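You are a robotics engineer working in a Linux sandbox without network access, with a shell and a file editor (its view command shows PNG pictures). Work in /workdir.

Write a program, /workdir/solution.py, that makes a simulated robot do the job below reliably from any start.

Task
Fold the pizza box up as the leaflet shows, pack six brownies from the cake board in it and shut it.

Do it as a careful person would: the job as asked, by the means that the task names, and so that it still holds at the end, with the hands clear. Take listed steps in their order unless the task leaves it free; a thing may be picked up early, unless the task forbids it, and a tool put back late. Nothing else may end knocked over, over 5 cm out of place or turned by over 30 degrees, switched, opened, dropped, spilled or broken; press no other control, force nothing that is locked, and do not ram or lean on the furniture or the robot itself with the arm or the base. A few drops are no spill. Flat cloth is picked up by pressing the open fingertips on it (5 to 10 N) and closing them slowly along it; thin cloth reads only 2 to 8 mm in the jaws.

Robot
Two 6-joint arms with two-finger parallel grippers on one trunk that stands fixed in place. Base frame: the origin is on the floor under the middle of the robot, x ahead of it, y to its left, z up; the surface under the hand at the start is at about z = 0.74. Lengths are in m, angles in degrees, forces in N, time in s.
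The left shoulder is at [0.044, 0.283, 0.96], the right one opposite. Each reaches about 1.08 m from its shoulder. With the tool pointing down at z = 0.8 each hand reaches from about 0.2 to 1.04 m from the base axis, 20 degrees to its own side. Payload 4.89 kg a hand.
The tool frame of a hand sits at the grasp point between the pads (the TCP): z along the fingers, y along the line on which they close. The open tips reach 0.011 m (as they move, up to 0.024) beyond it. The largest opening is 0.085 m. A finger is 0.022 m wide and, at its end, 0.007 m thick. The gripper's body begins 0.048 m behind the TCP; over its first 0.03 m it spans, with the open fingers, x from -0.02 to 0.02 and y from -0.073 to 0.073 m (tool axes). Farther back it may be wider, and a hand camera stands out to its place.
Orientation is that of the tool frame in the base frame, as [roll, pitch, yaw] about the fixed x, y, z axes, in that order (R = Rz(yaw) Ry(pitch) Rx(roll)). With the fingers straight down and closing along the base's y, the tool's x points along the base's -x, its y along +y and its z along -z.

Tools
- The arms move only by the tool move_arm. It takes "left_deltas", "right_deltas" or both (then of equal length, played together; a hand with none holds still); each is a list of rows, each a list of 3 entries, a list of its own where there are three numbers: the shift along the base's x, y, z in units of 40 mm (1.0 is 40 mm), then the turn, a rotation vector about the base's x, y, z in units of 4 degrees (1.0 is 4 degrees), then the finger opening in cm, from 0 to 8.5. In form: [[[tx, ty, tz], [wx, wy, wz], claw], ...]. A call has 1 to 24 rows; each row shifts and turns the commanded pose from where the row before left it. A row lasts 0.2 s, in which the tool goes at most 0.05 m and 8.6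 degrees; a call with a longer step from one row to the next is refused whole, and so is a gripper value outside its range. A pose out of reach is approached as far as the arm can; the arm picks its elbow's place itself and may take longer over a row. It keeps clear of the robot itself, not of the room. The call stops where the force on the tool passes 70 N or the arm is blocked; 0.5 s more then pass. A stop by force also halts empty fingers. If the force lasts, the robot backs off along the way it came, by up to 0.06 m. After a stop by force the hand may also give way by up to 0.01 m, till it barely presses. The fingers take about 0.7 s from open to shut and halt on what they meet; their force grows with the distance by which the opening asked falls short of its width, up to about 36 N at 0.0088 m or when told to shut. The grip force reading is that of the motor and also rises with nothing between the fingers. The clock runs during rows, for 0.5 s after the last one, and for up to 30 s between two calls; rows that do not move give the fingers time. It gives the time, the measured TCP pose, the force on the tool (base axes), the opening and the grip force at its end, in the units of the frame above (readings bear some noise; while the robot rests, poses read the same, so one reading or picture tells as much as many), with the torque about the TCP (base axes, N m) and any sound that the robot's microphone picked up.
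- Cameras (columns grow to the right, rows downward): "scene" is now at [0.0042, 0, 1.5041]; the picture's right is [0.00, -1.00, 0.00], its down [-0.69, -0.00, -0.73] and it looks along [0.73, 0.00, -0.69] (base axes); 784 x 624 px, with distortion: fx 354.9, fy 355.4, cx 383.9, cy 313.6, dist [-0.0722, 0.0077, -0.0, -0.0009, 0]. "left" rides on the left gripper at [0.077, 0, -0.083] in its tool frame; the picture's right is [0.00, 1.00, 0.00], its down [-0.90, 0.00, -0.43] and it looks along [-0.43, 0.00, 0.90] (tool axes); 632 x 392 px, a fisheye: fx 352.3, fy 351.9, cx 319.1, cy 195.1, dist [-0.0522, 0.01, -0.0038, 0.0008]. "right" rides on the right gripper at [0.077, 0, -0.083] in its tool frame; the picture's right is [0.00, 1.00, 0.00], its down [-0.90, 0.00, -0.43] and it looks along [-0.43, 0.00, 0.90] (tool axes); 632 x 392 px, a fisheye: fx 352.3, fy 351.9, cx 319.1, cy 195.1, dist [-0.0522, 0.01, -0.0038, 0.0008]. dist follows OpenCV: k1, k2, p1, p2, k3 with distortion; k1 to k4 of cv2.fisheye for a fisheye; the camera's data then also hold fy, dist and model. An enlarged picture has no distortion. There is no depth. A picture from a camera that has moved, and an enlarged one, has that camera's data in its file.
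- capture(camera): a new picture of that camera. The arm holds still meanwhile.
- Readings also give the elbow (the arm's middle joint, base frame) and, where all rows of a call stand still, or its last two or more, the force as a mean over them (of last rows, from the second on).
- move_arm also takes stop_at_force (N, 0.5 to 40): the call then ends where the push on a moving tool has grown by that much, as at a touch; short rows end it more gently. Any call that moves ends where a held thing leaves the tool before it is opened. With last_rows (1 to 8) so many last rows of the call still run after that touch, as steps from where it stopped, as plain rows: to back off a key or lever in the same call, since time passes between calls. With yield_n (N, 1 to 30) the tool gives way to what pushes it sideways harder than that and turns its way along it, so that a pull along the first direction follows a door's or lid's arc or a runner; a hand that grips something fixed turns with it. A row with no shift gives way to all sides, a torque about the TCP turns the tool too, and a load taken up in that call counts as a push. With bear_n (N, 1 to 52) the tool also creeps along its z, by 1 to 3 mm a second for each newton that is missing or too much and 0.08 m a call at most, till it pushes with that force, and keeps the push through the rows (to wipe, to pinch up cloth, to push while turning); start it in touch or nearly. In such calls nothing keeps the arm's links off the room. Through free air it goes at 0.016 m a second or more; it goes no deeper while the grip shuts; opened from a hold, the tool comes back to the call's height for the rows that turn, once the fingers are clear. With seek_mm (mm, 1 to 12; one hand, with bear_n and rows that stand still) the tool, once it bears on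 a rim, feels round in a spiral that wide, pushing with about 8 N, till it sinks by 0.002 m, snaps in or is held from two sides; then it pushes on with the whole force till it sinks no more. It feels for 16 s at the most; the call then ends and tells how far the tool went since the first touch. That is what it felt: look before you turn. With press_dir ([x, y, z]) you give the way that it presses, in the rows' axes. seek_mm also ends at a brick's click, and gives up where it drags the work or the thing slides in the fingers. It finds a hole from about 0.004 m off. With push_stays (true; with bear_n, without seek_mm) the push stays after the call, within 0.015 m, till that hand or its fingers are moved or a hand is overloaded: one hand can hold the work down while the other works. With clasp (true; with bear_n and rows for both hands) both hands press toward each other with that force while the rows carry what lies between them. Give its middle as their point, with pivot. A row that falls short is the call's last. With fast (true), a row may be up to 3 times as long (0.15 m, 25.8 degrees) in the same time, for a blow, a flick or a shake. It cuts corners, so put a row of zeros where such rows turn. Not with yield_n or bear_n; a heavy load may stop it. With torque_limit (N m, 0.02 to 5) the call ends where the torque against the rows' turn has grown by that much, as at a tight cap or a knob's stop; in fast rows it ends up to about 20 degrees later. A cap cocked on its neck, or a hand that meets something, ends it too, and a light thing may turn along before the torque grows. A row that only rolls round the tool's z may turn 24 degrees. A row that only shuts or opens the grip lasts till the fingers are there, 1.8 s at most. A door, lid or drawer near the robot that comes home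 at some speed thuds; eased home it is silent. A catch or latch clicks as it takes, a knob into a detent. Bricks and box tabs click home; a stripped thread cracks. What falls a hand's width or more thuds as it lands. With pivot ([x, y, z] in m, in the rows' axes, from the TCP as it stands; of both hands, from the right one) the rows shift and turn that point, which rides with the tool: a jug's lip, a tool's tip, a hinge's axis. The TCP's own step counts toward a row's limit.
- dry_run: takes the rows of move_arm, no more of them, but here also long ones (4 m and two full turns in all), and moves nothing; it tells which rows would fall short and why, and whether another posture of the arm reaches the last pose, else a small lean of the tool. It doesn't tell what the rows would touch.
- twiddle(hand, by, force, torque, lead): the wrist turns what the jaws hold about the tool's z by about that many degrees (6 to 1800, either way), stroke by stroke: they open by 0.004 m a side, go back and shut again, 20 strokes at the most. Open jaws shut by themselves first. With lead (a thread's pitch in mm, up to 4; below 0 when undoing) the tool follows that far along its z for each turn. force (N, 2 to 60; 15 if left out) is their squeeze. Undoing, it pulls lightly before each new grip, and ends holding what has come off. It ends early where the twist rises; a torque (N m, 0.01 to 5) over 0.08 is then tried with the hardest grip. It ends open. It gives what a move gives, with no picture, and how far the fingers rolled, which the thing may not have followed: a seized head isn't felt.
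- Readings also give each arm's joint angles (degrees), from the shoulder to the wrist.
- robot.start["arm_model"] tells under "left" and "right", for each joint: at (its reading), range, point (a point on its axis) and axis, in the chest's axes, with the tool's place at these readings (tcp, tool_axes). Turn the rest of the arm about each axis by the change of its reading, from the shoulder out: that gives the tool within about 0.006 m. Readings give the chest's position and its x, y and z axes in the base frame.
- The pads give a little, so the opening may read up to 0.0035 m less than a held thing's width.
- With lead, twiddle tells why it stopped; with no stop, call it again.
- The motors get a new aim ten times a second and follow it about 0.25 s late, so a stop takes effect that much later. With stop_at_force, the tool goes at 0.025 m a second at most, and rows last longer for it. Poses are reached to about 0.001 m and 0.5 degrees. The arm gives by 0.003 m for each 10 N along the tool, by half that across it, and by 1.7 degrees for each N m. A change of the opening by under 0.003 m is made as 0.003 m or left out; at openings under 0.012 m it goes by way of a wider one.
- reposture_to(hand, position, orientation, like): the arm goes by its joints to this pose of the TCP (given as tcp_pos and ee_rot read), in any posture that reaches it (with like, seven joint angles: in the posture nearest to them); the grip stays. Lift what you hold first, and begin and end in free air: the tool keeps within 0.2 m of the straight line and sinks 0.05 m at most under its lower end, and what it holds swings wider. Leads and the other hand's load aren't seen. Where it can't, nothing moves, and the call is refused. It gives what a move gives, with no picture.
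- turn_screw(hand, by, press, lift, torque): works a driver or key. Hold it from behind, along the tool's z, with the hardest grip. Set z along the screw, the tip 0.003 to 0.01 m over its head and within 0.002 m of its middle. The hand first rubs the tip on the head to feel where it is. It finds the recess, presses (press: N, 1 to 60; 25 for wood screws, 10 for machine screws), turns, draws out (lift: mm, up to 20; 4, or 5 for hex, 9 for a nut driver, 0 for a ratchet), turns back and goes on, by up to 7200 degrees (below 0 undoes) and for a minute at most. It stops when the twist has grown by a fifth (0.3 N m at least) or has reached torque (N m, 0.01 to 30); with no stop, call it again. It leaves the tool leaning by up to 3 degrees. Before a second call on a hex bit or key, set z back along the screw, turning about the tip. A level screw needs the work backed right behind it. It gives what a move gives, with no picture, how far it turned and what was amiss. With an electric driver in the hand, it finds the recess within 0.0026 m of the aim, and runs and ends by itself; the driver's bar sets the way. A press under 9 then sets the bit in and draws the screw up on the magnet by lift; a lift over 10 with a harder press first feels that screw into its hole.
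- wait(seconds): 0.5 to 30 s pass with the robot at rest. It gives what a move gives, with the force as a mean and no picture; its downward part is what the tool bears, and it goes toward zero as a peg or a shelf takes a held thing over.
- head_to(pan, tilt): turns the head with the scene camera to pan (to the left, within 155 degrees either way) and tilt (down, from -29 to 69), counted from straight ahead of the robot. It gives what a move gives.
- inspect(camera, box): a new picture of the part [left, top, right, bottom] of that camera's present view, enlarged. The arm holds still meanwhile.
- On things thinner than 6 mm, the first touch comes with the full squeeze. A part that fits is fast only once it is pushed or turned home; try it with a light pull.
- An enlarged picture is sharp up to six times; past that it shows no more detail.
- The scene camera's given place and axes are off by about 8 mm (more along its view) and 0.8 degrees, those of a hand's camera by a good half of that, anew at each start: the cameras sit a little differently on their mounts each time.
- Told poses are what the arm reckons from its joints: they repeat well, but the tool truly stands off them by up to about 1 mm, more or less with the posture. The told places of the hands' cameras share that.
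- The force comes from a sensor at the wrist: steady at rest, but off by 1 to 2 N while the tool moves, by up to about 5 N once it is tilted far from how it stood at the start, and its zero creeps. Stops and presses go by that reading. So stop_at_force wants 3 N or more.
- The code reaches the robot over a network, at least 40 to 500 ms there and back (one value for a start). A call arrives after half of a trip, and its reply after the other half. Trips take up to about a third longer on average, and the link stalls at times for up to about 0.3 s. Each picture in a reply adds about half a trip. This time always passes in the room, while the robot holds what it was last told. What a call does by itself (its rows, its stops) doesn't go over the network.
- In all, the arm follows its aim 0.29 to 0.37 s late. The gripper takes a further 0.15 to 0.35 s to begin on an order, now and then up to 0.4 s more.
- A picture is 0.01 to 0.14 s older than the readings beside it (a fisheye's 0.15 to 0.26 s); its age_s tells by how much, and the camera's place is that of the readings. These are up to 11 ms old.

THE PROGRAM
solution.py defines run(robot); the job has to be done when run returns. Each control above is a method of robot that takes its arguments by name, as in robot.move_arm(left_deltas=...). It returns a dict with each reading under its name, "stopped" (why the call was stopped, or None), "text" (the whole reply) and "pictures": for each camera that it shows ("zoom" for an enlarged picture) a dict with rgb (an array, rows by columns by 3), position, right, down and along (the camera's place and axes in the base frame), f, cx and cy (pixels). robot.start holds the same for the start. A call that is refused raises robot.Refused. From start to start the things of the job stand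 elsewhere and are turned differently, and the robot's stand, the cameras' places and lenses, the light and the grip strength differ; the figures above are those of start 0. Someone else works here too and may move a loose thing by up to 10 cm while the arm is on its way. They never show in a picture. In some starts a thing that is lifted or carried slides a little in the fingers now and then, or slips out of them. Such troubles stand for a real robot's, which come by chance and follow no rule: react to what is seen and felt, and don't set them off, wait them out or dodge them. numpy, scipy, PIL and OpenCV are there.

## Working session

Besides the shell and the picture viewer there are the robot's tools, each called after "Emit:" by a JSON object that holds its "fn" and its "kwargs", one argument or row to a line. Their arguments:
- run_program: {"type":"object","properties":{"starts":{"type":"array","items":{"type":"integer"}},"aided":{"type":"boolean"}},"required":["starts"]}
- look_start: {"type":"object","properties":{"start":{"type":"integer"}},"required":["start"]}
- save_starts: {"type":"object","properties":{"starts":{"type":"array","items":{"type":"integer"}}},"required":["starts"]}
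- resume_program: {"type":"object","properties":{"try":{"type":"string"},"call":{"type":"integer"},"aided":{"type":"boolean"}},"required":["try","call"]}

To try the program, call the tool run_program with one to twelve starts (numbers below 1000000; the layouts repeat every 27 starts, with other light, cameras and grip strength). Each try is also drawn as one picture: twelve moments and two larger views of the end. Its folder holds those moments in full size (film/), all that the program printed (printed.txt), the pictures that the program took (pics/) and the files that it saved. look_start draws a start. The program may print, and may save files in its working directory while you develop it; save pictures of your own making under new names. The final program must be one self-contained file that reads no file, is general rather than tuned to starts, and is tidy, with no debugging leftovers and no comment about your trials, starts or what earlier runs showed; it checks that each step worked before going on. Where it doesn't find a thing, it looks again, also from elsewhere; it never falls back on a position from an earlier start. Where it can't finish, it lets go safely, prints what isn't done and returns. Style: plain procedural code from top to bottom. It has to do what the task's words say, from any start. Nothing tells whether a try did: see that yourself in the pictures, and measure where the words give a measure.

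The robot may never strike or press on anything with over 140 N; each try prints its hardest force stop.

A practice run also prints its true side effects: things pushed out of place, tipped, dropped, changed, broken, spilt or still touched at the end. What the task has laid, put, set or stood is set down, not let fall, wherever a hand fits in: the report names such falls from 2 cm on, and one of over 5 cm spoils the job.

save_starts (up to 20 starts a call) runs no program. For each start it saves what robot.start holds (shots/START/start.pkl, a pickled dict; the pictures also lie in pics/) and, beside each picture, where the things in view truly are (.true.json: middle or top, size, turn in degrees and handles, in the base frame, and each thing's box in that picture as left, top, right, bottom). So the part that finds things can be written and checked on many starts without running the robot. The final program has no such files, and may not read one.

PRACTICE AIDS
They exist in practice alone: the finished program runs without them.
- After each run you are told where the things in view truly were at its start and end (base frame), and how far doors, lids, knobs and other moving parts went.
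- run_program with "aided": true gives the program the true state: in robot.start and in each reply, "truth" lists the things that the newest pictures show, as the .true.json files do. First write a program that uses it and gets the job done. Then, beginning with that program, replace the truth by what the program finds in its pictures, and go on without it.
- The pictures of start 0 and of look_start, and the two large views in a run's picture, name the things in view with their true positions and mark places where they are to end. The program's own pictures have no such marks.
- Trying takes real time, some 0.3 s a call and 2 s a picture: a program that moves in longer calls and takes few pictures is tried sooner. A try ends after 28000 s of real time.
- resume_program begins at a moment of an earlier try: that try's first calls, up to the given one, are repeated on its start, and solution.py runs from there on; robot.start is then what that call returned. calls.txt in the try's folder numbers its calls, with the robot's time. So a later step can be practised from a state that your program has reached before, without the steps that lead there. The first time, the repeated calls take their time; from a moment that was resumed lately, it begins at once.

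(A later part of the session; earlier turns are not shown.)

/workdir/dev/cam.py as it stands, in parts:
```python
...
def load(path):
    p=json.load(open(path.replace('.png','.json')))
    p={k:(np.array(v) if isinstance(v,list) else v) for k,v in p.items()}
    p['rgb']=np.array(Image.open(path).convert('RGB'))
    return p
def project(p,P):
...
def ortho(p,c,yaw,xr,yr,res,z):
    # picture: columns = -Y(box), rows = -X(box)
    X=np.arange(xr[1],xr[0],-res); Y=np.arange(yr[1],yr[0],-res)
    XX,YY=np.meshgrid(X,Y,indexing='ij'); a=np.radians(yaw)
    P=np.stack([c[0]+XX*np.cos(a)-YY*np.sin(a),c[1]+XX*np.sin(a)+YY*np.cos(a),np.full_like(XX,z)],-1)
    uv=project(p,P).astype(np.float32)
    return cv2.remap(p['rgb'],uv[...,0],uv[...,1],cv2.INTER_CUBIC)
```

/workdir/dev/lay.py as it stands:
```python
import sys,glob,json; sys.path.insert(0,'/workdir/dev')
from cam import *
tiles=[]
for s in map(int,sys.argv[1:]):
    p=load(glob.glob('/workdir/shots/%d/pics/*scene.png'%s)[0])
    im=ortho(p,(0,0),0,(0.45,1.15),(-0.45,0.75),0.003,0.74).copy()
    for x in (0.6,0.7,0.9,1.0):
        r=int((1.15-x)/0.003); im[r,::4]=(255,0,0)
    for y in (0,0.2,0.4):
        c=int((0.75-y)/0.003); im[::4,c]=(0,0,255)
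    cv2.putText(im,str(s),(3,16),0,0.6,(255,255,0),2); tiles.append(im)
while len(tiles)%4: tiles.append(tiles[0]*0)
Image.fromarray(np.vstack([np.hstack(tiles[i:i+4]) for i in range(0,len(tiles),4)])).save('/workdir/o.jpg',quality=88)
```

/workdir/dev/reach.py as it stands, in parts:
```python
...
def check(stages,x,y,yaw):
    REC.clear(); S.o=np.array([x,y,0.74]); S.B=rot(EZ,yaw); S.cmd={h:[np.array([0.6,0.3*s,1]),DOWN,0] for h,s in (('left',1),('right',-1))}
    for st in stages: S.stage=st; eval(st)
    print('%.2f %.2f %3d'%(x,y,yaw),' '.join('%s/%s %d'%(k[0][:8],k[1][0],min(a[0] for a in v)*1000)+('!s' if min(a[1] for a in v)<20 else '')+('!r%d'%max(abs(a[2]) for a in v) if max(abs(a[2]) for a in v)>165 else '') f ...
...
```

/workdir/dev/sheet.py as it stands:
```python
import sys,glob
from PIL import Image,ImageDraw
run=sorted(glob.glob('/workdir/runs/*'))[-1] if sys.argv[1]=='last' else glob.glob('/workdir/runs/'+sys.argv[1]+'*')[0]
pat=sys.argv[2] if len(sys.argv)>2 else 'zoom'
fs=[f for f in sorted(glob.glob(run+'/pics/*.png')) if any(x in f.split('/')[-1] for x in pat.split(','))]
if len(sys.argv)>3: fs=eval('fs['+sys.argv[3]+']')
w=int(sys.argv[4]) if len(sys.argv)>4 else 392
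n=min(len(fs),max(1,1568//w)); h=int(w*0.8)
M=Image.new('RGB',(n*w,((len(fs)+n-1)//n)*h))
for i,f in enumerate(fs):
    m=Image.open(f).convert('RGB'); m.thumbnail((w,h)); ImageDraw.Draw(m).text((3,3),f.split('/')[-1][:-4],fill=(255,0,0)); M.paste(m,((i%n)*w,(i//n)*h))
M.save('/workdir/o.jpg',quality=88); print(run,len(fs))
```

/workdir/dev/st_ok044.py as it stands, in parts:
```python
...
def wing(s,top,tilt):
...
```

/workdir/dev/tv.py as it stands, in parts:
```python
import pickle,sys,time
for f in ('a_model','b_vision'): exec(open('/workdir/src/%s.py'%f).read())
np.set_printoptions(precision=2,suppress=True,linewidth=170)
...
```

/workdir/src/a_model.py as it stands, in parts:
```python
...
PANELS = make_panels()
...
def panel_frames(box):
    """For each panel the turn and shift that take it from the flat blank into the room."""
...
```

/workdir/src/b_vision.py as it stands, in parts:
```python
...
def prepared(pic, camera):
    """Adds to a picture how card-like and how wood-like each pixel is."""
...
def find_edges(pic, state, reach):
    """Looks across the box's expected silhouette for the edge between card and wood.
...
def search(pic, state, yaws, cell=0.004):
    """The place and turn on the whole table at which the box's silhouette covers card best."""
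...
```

View /workdir/o.jpg

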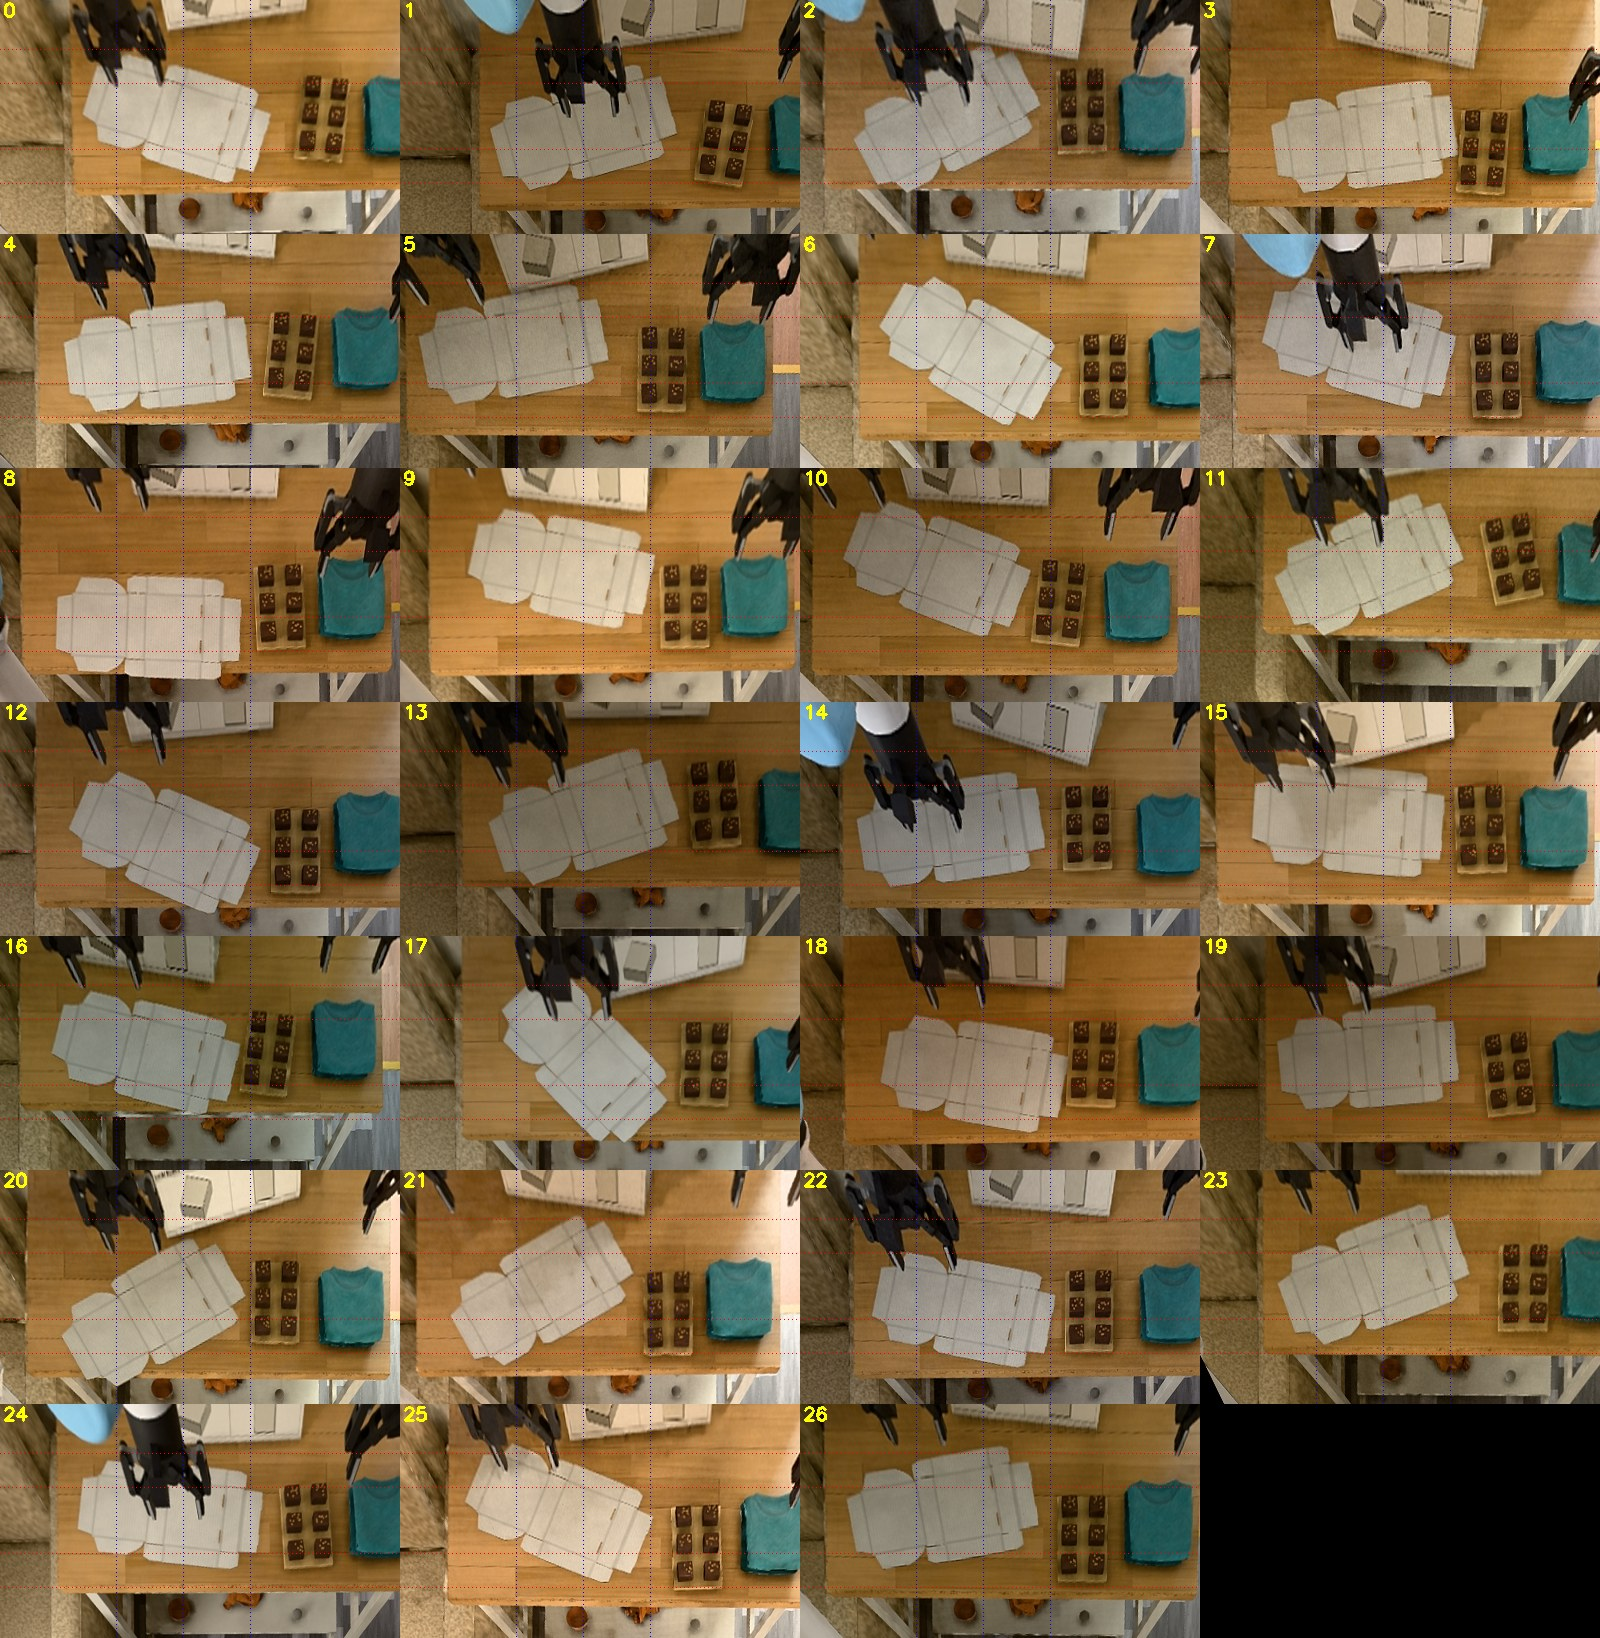

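```bash
cd /workdir && cat > dev/rect.py <<'E'
import sys,glob; sys.path.insert(0,'/workdir/dev')
from cam import *
tiles=[]
for n in sys.argv[2:]:
    p=load(glob.glob('/workdir/runs/%s/pics/%s_*.png'%(sys.argv[1],n))[0])
    im=ortho(p,(0,0),0,(0.5,1.1),(-0.2,0.6),0.002,0.74).copy()
    for x in (0.6,0.7,0.8,0.9,1.0): im[int((1.1-x)/0.002),::4]=(255,0,0)
    for y in (0,0.2,0.4): im[::4,int((0.6-y)/0.002)]=(0,0,255)
    cv2.putText(im,n,(3,16),0,0.6,(255,255,0),2); tiles.append(im)
Image.fromarray(np.hstack(tiles)).save('/workdir/o.jpg',quality=88)
E
python3 dev/rect.py 049_start15 097 171 191 201; python3 - <<'E'
import pickle
s,l=pickle.load(open('/workdir/runs/049_start15/snap.pkl','rb'))
print(s[6][2]['work'])
E
```

```text
{'x': np.float64(0.7), 'y': np.float32(0.2130872), 'yaw': 3.0}
```

View /workdir/o.jpg

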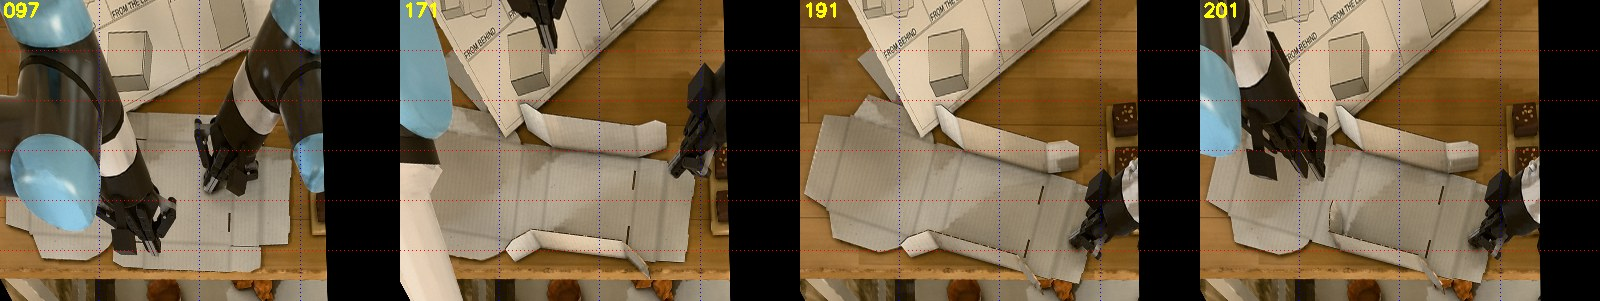

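```bash
cd /workdir && ls runs/049_start15/pics | grep png | head -22 | tr '\n' ' '; python3 dev/sheet.py 049_start15 scene,zoom,left 1:13 392
```

```text
000_left.png 000_right.png 000_scene.png 004_scene.png 005_zoom.png 009_left.png 012_left.png 016_left.png 018_zoom.png 019_zoom.png 020_zoom.png 023_zoom.png 032_zoom.png 035_zoom.png 041_zoom.png 091_zoom.png 097_zoom.png 124_zoom.png 130_zoom.png 171_zoom.png 173_zoom.png 175_zoom.png /workdir/runs/049_start15 12
```

View /workdir/o.jpg

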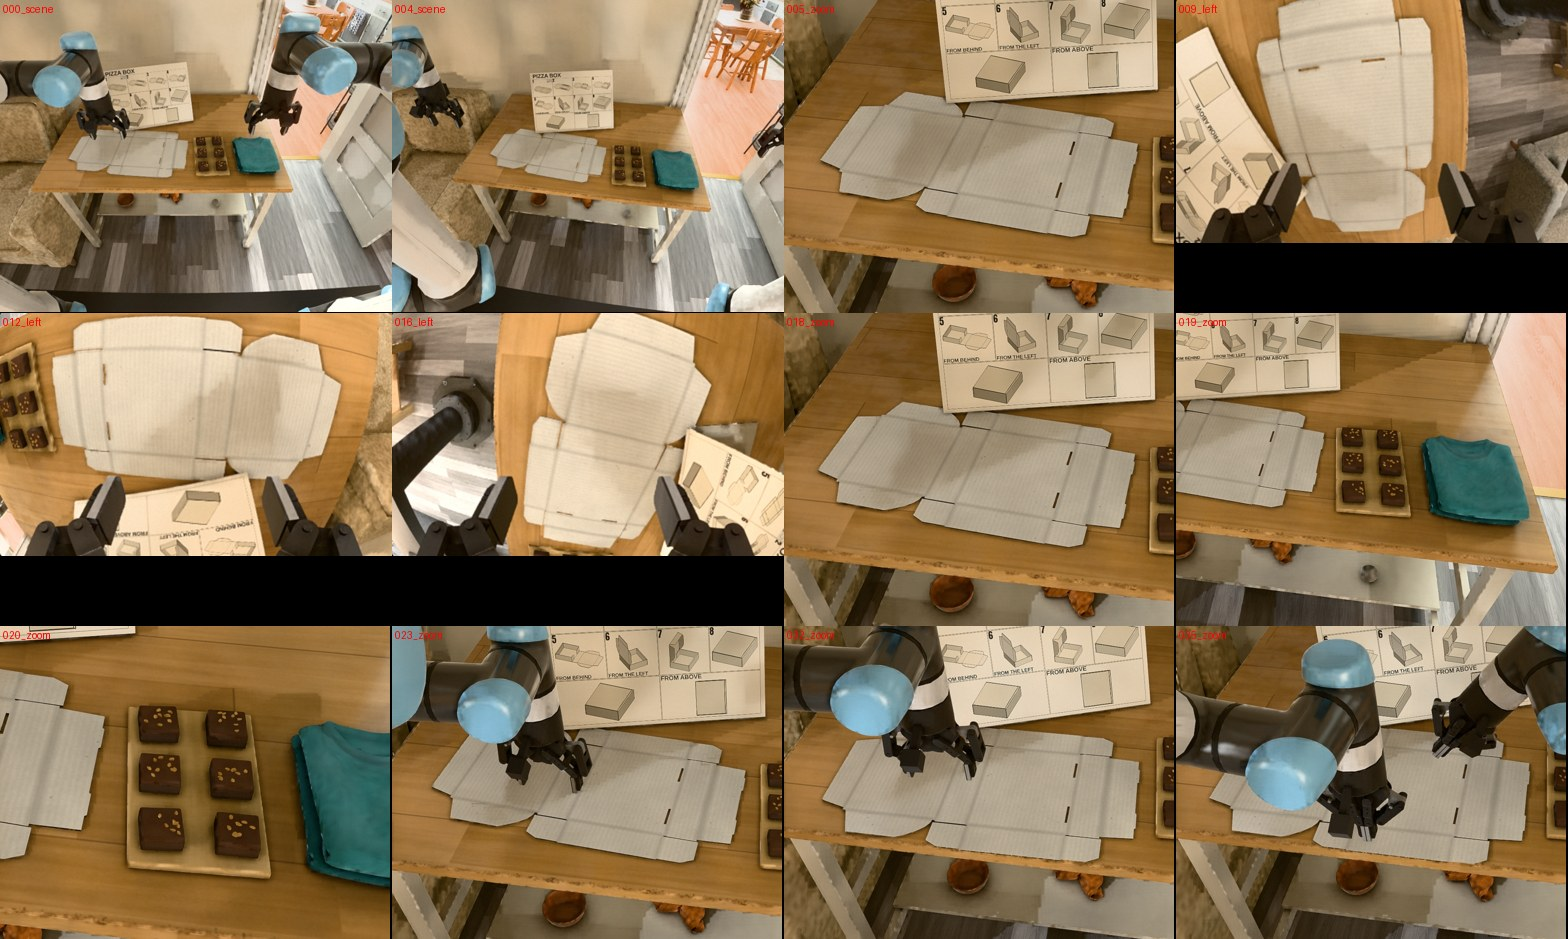

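```bash
cd /workdir && python3 - <<'E'
from PIL import Image
d='runs/049_start15/pics/'
a=Image.open(d+'016_left.png').crop((400,140,600,290)).resize((520,390),Image.LANCZOS)
b=Image.open(d+'012_left.png').crop((320,210,520,360)).resize((520,390),Image.LANCZOS)
c=Image.open(d+'191_zoom.png').crop((220,100,520,325)).resize((520,390),Image.LANCZOS)
M=Image.new('RGB',(1560,390)); [M.paste(m,(520*i,0)) for i,m in enumerate((a,b,c))]; M.save('o.jpg',quality=90)
import json,glob
for s in range(27):
    t=json.load(open(glob.glob('shots/%d/pics/*scene*.true.json'%s)[0]))['things']
    z={x['name'][10:]:x['centre'][2] for x in t if x['name'].startswith('pizza box ') and x['centre'][2]>0.7415 and 'inside' not in x['name']}
    if z: print(s,z)
E
```

```text
Traceback (most recent call last):
  File "<stdin>", line 10, in <module>
KeyError: 'centre'
```

View /workdir/o.jpg

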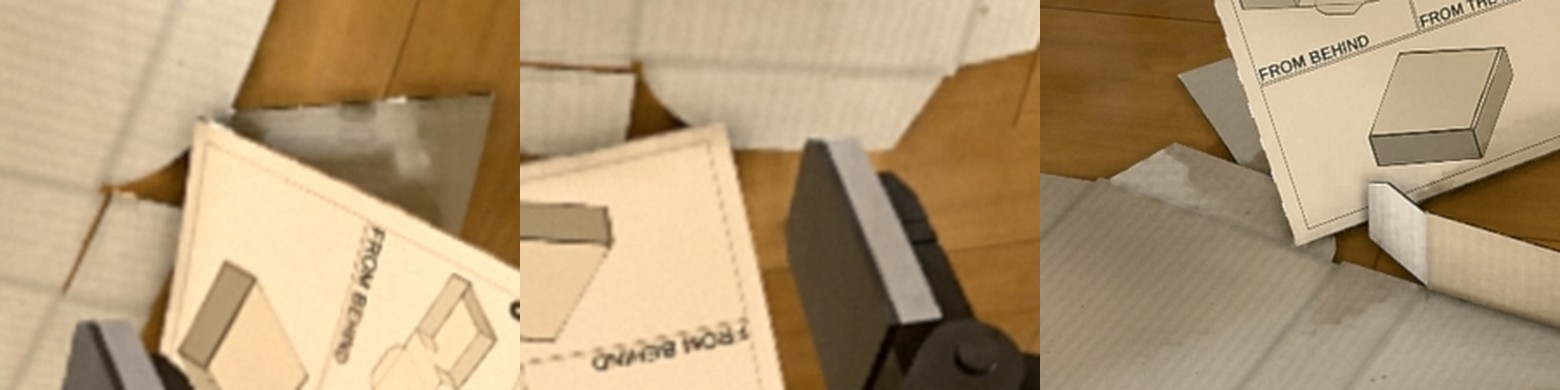

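```bash
cd /workdir
python3 - <<'E'
import glob,re
def vec(s): return [float(x) for x in s.split()]
for d in sorted(glob.glob('runs/04[89]_start*')):
    L=[l for l in open(d+'/log.txt') if l.startswith('  m')]
    out={'side':[], 'front':[]}
    for i,l in enumerate(L):
        w=l.split()[2]
        if '/arc' in w and '/seat' in L[i-1].split()[2]:
            g=lambda l:[vec(x) for x in re.findall(r'\[([^\]]*)\]',l)[:2]]
            (p,F),(q,G)=g(L[i-1]),g(l)
            touched='t' if 'STOP' in L[i-4] else '-'
            if 'side' in w:
                if q[2]>55: continue
                a=re.search(r' %s=(\d+)'%('ls' if p[0]<0 else 'rs'),l)
                out['side'].append('%s z%.1f%s N%.0f Fz%.0f:%s'%('L' if p[0]<0 else 'R',p[2],touched,abs(F[0]),F[2],a.group(1) if a else 'X'))
            else:
                a=re.search(r' fw=(\d+)',l)
                out['front'].append('z%.1f%s N%.0f Fz%.0f:%s(%.0f,%.0f)'%(p[2],touched,abs(F[0]),F[2],a.group(1) if a else 'X',G[0],G[2]))
    print(d[5:],'|'.join(out['side']),'  FRONT ','|'.join(out['front']))
E
```

```text
048_start0 L z24.4- N13 Fz4:X|L z23.6- N14 Fz1:23|R z26.0- N14 Fz-0:26   FRONT  z23.9- N10 Fz3:36(-10,-0)
048_start6 L z24.2t N12 Fz4:22|R z25.5t N12 Fz-1:24   FRONT  z24.1t N9 Fz2:36(-10,-0)
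049_start1 L z23.8t N11 Fz4:X|L z24.0- N15 Fz5:23|L z24.0t N12 Fz3:27|R z25.8- N11 Fz-1:2|R z24.7t N14 Fz0:28   FRONT  z24.1t N8 Fz2:35(-9,-0)
049_start10 L z24.2- N11 Fz3:X|L z24.0- N14 Fz5:3|L z23.9- N15 Fz4:25|R z25.6- N12 Fz-0:X|R z25.6- N15 Fz0:6|R z27.1- N18 Fz2:34   FRONT  z23.6t N7 Fz3:X(-0,-1)|z24.4- N9 Fz0:X(-0,-1)|z23.7- N10 Fz2:38(-12,0)
049_start11 L z21.0- N12 Fz1:22|R z24.7t N13 Fz0:24   FRONT  z23.4- N9 Fz2:36(-10,0)
049_start15 L z23.9- N11 Fz1:X|L z22.9- N16 Fz2:X|L z23.4- N17 Fz5:X|L z23.9- N12 Fz2:23|R z25.8- N12 Fz0:2|R z24.6- N15 Fz0:2|R z24.5t N19 Fz-0:25   FRONT  z23.7t N9 Fz2:X(-0,-1)|z25.1- N8 Fz-1:2(-0,-1)|z23.9t N10 Fz2:38(-11,-2)
049_start2 L z23.7- N12 Fz4:22|R z26.5- N13 Fz0:X|R z25.5- N17 Fz-0:26   FRONT  z24.6t N8 Fz4:35(-9,0)
049_start3 L z23.3- N14 Fz2:X|L z23.3- N14 Fz2:X|L z24.0- N17 Fz5:23|R z25.2t N12 Fz0:25   FRONT  z24.4- N9 Fz2:36(-9,0)
049_start5 L z23.8- N12 Fz4:X|L z23.4- N15 Fz4:X|L z23.4- N17 Fz2:X|L z24.7- N11 Fz0:X|L z23.9t N15 Fz5:24|R z24.6t N12 Fz0:X|R z25.7- N14 Fz-0:27   FRONT  z23.9t N8 Fz2:37(-8,-0)
049_start8 L z23.8- N12 Fz4:2|L z22.4- N14 Fz1:25|R z26.0- N14 Fz-0:X|R z24.7t N14 Fz0:25   FRONT  z23.7- N8 Fz0:X(-0,0)|z24.1- N10 Fz0:X(0,-0)|z24.4- N12 Fz0:38(-13,0)
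```

```bash
cd /workdir && f(){ sed -E 's/ +/ /g; s/\[ /[/g; s/ \]/]/g; s/ w0.0//; s/roll_front://; s/[lr]be=[0-9]+ //g' | cut -c1-${W:-165}; }; for s in 5 1 10 8; do echo == $s; grep -E "roll_front:(79[0-9]|80[0-9]|81[0-9]) |heard|FAIL 11" runs/049_start$s/log.txt | head -$([ $s = 8 ] && echo 14 || echo 7) | W=140 f; done
```

```text
== 5
 m 235 790 r[-18.1 -99.5 82.4] F[2.1 -2.9 1.5] iw=48 wt=3 box(1.7 -0.4 -0.1)
 m 240 802 l[24.2 -43.5 138.5] F[0. 0.8 1.2] iw=56 lfe=96 ls=79 rfe=96 rs=80 wt=5 box(0.6 -0.5 0.0)
 m 241 804 l[24.3 -32.1 83.4] F[-13.2 5.2 51.9] OFF23 fw=94 iw=77 lfe=112 ls=80 rfe=113 rs=80 wt=12 box(0.6 -0.5 0.0)
FAIL 11 roll_front () 0 call 241 the inner wall jams | fw=94 iw=77 lfe=112 ls=80 rfe=113 rs=80 wt=12 box(0.6 -0.5 0.0)
FAIL 11 roll_front () 1 call 252 the box is not to be seen | fw=53 lfe=82 ls=80 rfe=82 rs=80 box(0.4 -0.3 -0.1)
FAIL 11 roll_front () 2 call 263 the box is not to be seen | fw=53 lfe=82 ls=80 rfe=82 rs=80 box(0.3 -0.6 -0.1)
== 1
 m 212 790 r[-15.1 -98.3 83.2] F[0.3 -0.9 -1.5] iw=46 wt=2 box(1.3 0.5 -0.0)
 m 217 802 l[24.3 -44. 138.6] F[1.7 -0.5 1.5] iw=57 ls=79 rs=80 wt=4 box(-1.1 0.3 -0.2)
 m 218 804 l[24.9 -33.2 81.2] F[-11.4 4.3 45.1] OFF20 iw=86 lfe=99 ls=81 rfe=99 rs=81 wt=8 box(-1.1 0.3 -0.2)
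 m 219 804 l[25.1 -35.2 74.6] F[-11.8 11.3 53.1] OFF25 iw=97 lfe=97 ls=83 rfe=97 rs=83 wt=6 box(-1.1 0.3 -0.2)
FAIL 11 roll_front () 0 call 219 the inner wall jams | iw=97 lfe=97 ls=83 rfe=97 rs=83 wt=6 box(-1.1 0.3 -0.2)
 m 233 790 r[-17.8 -100.6 83.8] F[-1.1 -0.2 -1.4] iw=52 box(0.4 0.1 0.1)
 m 238 802 l[23.4 -43.2 138.2] F[0.9 0.9 1.1] fw=86 iw=62 ls=82 rs=82 wt=3 box(-1.0 0.2 -0.0)
== 10
 m 237 790 r[-18.2 -99.7 82.2] F[0.1 -1.4 -0.3] iw=45 wt=2 box(1.2 -0.4 0.1)
 m 242 802 l[24.2 -43.2 138.1] F[-0.1 -0.2 -0.1] iw=57 ls=78 rs=79 wt=4 box(1.1 -0.9 0.3)
 m 243 804 l[23.8 -34. 73.7] F[-6.7 -0.7 29.] OFF13 iw=96 ls=81 rs=81 wt=8 box(1.1 -0.9 0.3)
 m 244 804 l[24.1 -37.2 63.7] F[-8.4 3.7 29.2] OFF14 iw=103 ls=82 rs=82 wt=14 box(1.1 -0.9 0.3)
 m 245 804 l[23.9 -41.5 56.2] F[-10.6 10.6 31.6] OFF15 iw=106 ls=84 rs=84 wt=23 box(1.1 -0.9 0.3)
 m 246 804 l[24. -43.7 52.8] F[-12.3 16.1 31.3] OFF16 iw=108 ls=85 rs=85 wt=29 box(1.1 -0.9 0.3)
 m 247 804 l[24.3 -47.6 49.8] F[-10.3 18.1 31.6] OFF17 iw=110 ls=86 rs=86 wt=38 box(1.0 -1.9 0.3 tilt1)
== 8
 m 210 790 r[-17.4 -101.1 83.1] F[1.1 -1.1 0.8] fw=86 iw=46 rs=80 wt=2 box(1.3 1.7 -0.8)
 m 215 802 l[24.7 -43.3 138.5] F[-3.1 -1.3 0.3] fw=84 iw=63 ls=79 rs=80 wt=5 box(-0.1 1.7 -0.8)
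 m 216 804 l[25.2 -32.3 64.1] F[-1.7 1.7 1.8] OFF4 iw=107 ls=84 rs=84 wt=9 box(0.8 1.6 -0.8)
 m 217 804 l[24.5 -39.2 51.9] F[-2.2 4.8 10.3] iw=120 ls=85 rs=85 wt=16 box(0.8 1.6 -0.8 tilt1)
 m 218 804 l[24.6 -44.6 45.9] F[-4.5 8. 15.5] OFF4 iw=118 ls=86 rs=86 wt=33 box(0.7 0.6 -0.8 tilt2)
 m 219 804 l[24.7 -49.6 39.8] F[-1.8 6.9 9.1] iw=116 wt=48 box(0.7 0.6 -0.8 tilt1)
 m 220 804 l[24.3 -57.2 33.] F[-2.8 1.4 1.3] iw=118 wt=61 box(1.6 -0.5 -0.8)
 m 221 804 l[24.3 -58.3 33.] F[-4. 7.1 2.6] iw=119 wt=61 box(1.6 -0.5 -0.8)
 m 223 811 r[-17.1 -95.2 75.8] F[-4. -5.1 25.5] iw=106 wt=74 box(1.5 -1.5 -1.8)
 heard: click, click
 m 224 811 r[-17.2 -88.7 77.4] F[-7.7 -7.2 38.] iw=95 wt=85 box(2.5 -1.6 -1.8)
 m 225 811 r[-17. -88.5 77.] F[-11. -9.6 49.4] box(2.5 -1.6 -1.8)
 m 228 815 r[-19.4 -180. 160.1] F[0.6 0.1 0.3] box(2.6 -20.7 -2.8)
```

```bash
cd /workdir
cat > dev/tl.py <<'E'
"""offline access to the fits of a run"""
import pickle,glob,sys,json
sys.path.insert(0,'/workdir/dev')
from cam import load
from PIL import Image
for f in ('a_model','b_vision'): exec(open('/workdir/src/%s.py'%f).read())
np.set_printoptions(precision=2,suppress=True,linewidth=170)
def looks(run):
    d='/workdir/runs/'+run
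    L=pickle.load(open(d+'/snap.pkl','rb'))[1]
    Z=sorted(glob.glob(d+'/pics/*_zoom.png'),key=lambda f:int(f.split('/')[-1].split('_')[0]))
    calls=[int(l.split()[0]) for l in open(d+'/calls.txt') if 'inspect' in l]
    return [(l,Z[calls.index(l[0])]) for l in L if l[0] in calls]
def overlay(pic,st,w=520):
    im=pic['rgb'].copy(); fr=panel_frames(st)
    found,_=find_edges(pic,st,0.002)
    for n,(t,s) in fr.items():
        uv=project(pic,st,np.array([(x,y,0) for x,y in PANELS[n][3]])@t.T+s); cv2.polylines(im,[np.round(uv).astype(np.int32)],True,(0,0,255),1)
    for n,e in found.items():
        for p in project(pic,st,e[0]@fr[n][0].T+fr[n][1]): cv2.circle(im,tuple(np.round(p).astype(int)),2,(0,255,0),-1)
    return cv2.resize(im,(w,int(w*0.8)),interpolation=cv2.INTER_AREA)
def show(ims,n=3):
    ims=list(ims)
    while len(ims)%n: ims.append(ims[0]*0)
    Image.fromarray(np.vstack([np.hstack(ims[i:i+n]) for i in range(0,len(ims),n)])).save('/workdir/o.jpg',quality=88)
E
head -8 runs/049_start3/calls.txt; python3 - <<'E'
exec(open('/workdir/dev/tl.py').read())
ims=[]
for run,call in (('049_start3',272),('049_start8',298),('049_start11',347)):
    l,f=[x for x in looks(run) if x[0][0]==call][0]
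    pic=prepared(load(f),'scene'); st=l[4][0]
    found,w=find_edges(pic,st,0.002); print(run,f[-12:],'on wood %.2f'%w,sum(len(e[0]) for e in found.values()))
    ims.append(overlay(pic,st)); ims.append(cv2.resize((np.dstack([pic['wood'],pic['card'],0*pic['card']])*255).astype(np.uint8),(520,416)))
show(ims[0::2]+ims[1::2])
E
```

```text
1 2.5 s move_arm
2 3.8 s head_to
3 5.1 s wait
4 5.4 s capture
5 6.2 s inspect
6 9.9 s move_arm
7 11.2 s wait
8 11.5 s capture
049_start3 318_zoom.png on wood 0.13 406
049_start8 345_zoom.png on wood 0.15 392
049_start11 395_zoom.png on wood 0.21 263
```

View /workdir/o.jpg

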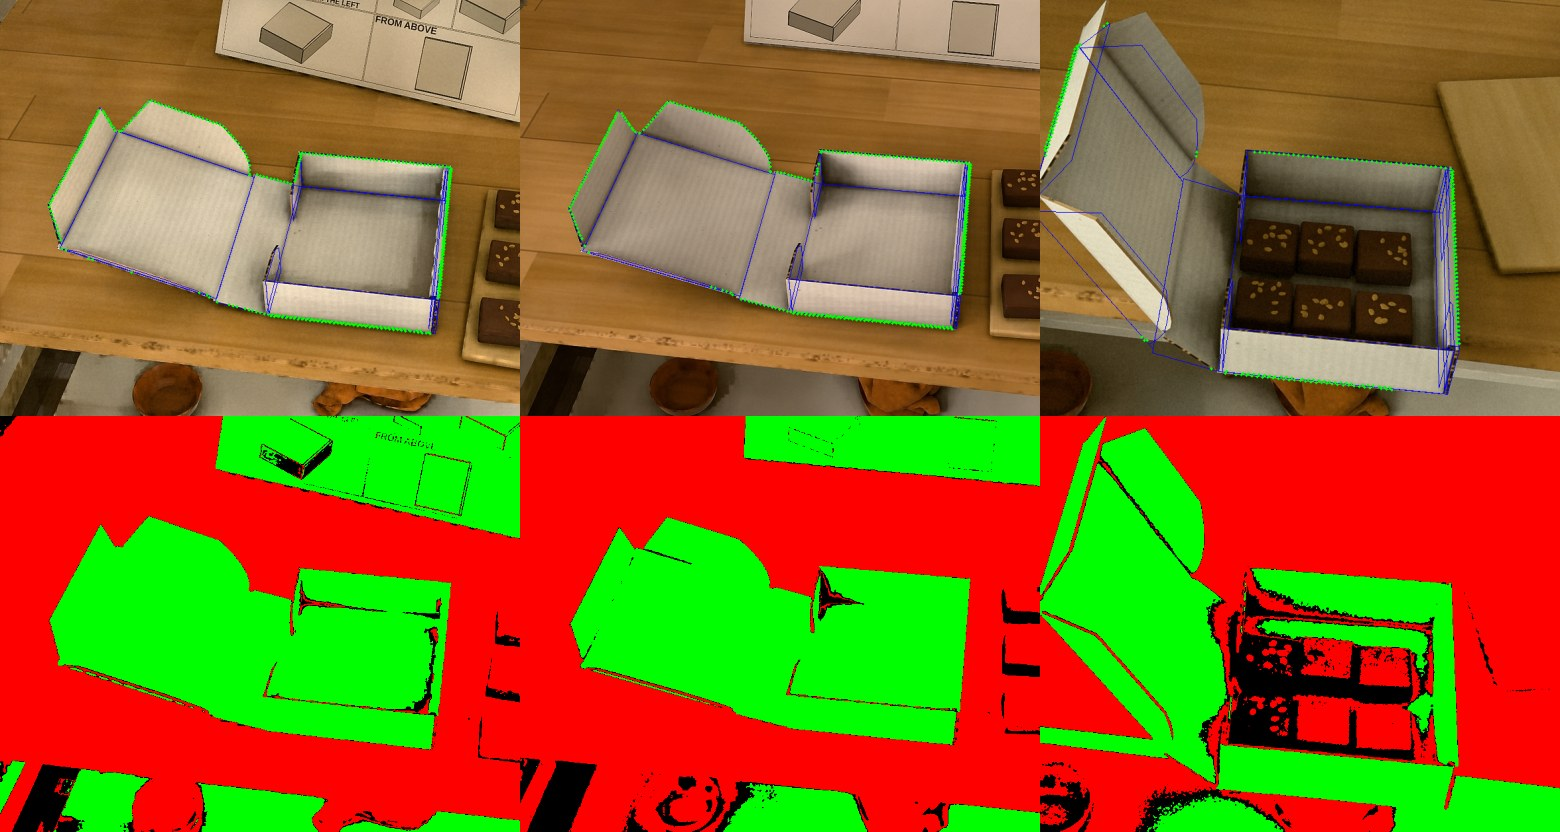

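```bash
cd /workdir
f(){ sed -E 's/ +/ /g; s/\[ /[/g; s/ \]/]/g; s/ w0.0//' | cut -c1-${W:-165}; }; for s in 8 10; do grep -B2 -m1 -E "m [0-9]+ (tuck_back|raise|fold_wing|fold_flap|bring).*wt=8" runs/049_start$s/log.txt | f; done; grep -E " m (29[89]|30[0-2]) " runs/049_start2/log.txt | f; cat dev/ed.py dev/tb.py
```

```text
 m 280 fold_flap:962/jaws l[-1.2 257.5 244.] F[-3.4 -1.1 0.3] w2.4 iw=94 l=3 box(1.1 -2.4 -0.2 tilt18)
 m 281 fold_flap:965 l[-1.8 256.4 87.8] F[1.1 -0.3 0.1] w2.4 r[0.7 -82.9 48.3] F[0.3 2.7 1.8] w8.0 iw=94 llw=55 l=4 lf=125 box(1.6 0.6 -0.2)
 m 282 fold_flap:969 l[-2.1 301.3 103.4] F[-1.7 -0.8 0.3] w2.4 iw=94 l=3 lf=65 wt=87 box(1.4 -0.4 -0.2)
STEP 17 fold_flap () call 312 t557 (0.700 0.293 8.0) box(1.2 0.5 0.0) iw=93
 m 313 bring_tray:986/slide_tray r[0.8 -82.8 48.] F[0.7 0.3 -0.1] w8.1 iw=93 box(1.0 0.7 0.0)
 m 314 bring_tray:987/release_tray r[0.8 -82.8 47.9] F[0.3 0.1 -0.2] w29.9 iw=93 wt=86 box(1.0 -0.3 0.0)
 m 298 pack_brownie:1019 r[101.8 -155.5 132.] F[0.1 -0.2 -0.1] w63.3 iw=94 wt=85 box(-1.2 1.8 -0.5)
 m 299 pack_brownie:1020 r[101.8 -154.5 67.5] F[0.7 -0.2 0.3] w63.3 iw=94 wt=85 box(-1.2 1.8 -0.5)
 m 300 pack_brownie:1021 r[101.6 -154.7 36.8] F[0.7 -0.6 0.5] w63.3 iw=94 wt=85 box(-1.2 1.8 -0.5)
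 m 301 pack_brownie:1022/jaws r[101.7 -154.8 37.7] F[0.4 -0.1 1.4] w36.5 iw=94 wt=85 box(-1.2 1.8 -0.5)
 m 302 pack_brownie:1024 r[101.6 -155. 102.1] F[0.4 -0.5 0.] w34.8 STOP stopped in row 4 (right hand): the held thing left the tool; iw=94 wt=85 box(-1.2 1.8 -0.5)
def sub(f,a,b,n=1):
    p='/workdir/src/'+f+'.py'; s=open(p).read()
    assert s.count(a)>=1,('missing',a[:60]); assert n==0 or s.count(a)==n,('count',s.count(a),a[:60])
    open(p,'w').write(s.replace(a,b))
def func(f,name,new):
    import re
    p='/workdir/src/'+f+'.py'; s=open(p).read(); i=s.index('def %s('%name)
    m=re.search(r'\n\n\n(?=\S)',s[i:]); j=i+m.start() if m else len(s.rstrip('\n'))
    s=s[:i]+new.strip('\n')+s[j:] if new else s[:i]+s[j+3:]
    open(p,'w').write(s)
exec(open('/workdir/dev/tv.py').read().split("if __name__")[0])
OUT=pickle.load(open('/tmp/cal.pkl','rb')); ims=[]
for s in (5,11,13,15,17):
    D=pickle.load(open('/workdir/runs/045_start%d/D.pkl'%s,'rb')); st=OUT[s]
    T=[t for t in D['truth2'] if t['name']=='brownie']
    for k in ('scene','board'):
        p=prepared(D[k],'scene'); t=time.time(); L=single_brownies(p,st); print(s,k,len(L),end=' ')
        for q,yaw in L:
            b=min(T,key=lambda t:np.linalg.norm(t['centre'][:2]-q[:2]))
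            print(np.round(1000*(q-b['centre']+[0,0,.01]),1),'%.1f'%((yaw-b['yaw']+45)%90-45),end='')
        print()
```

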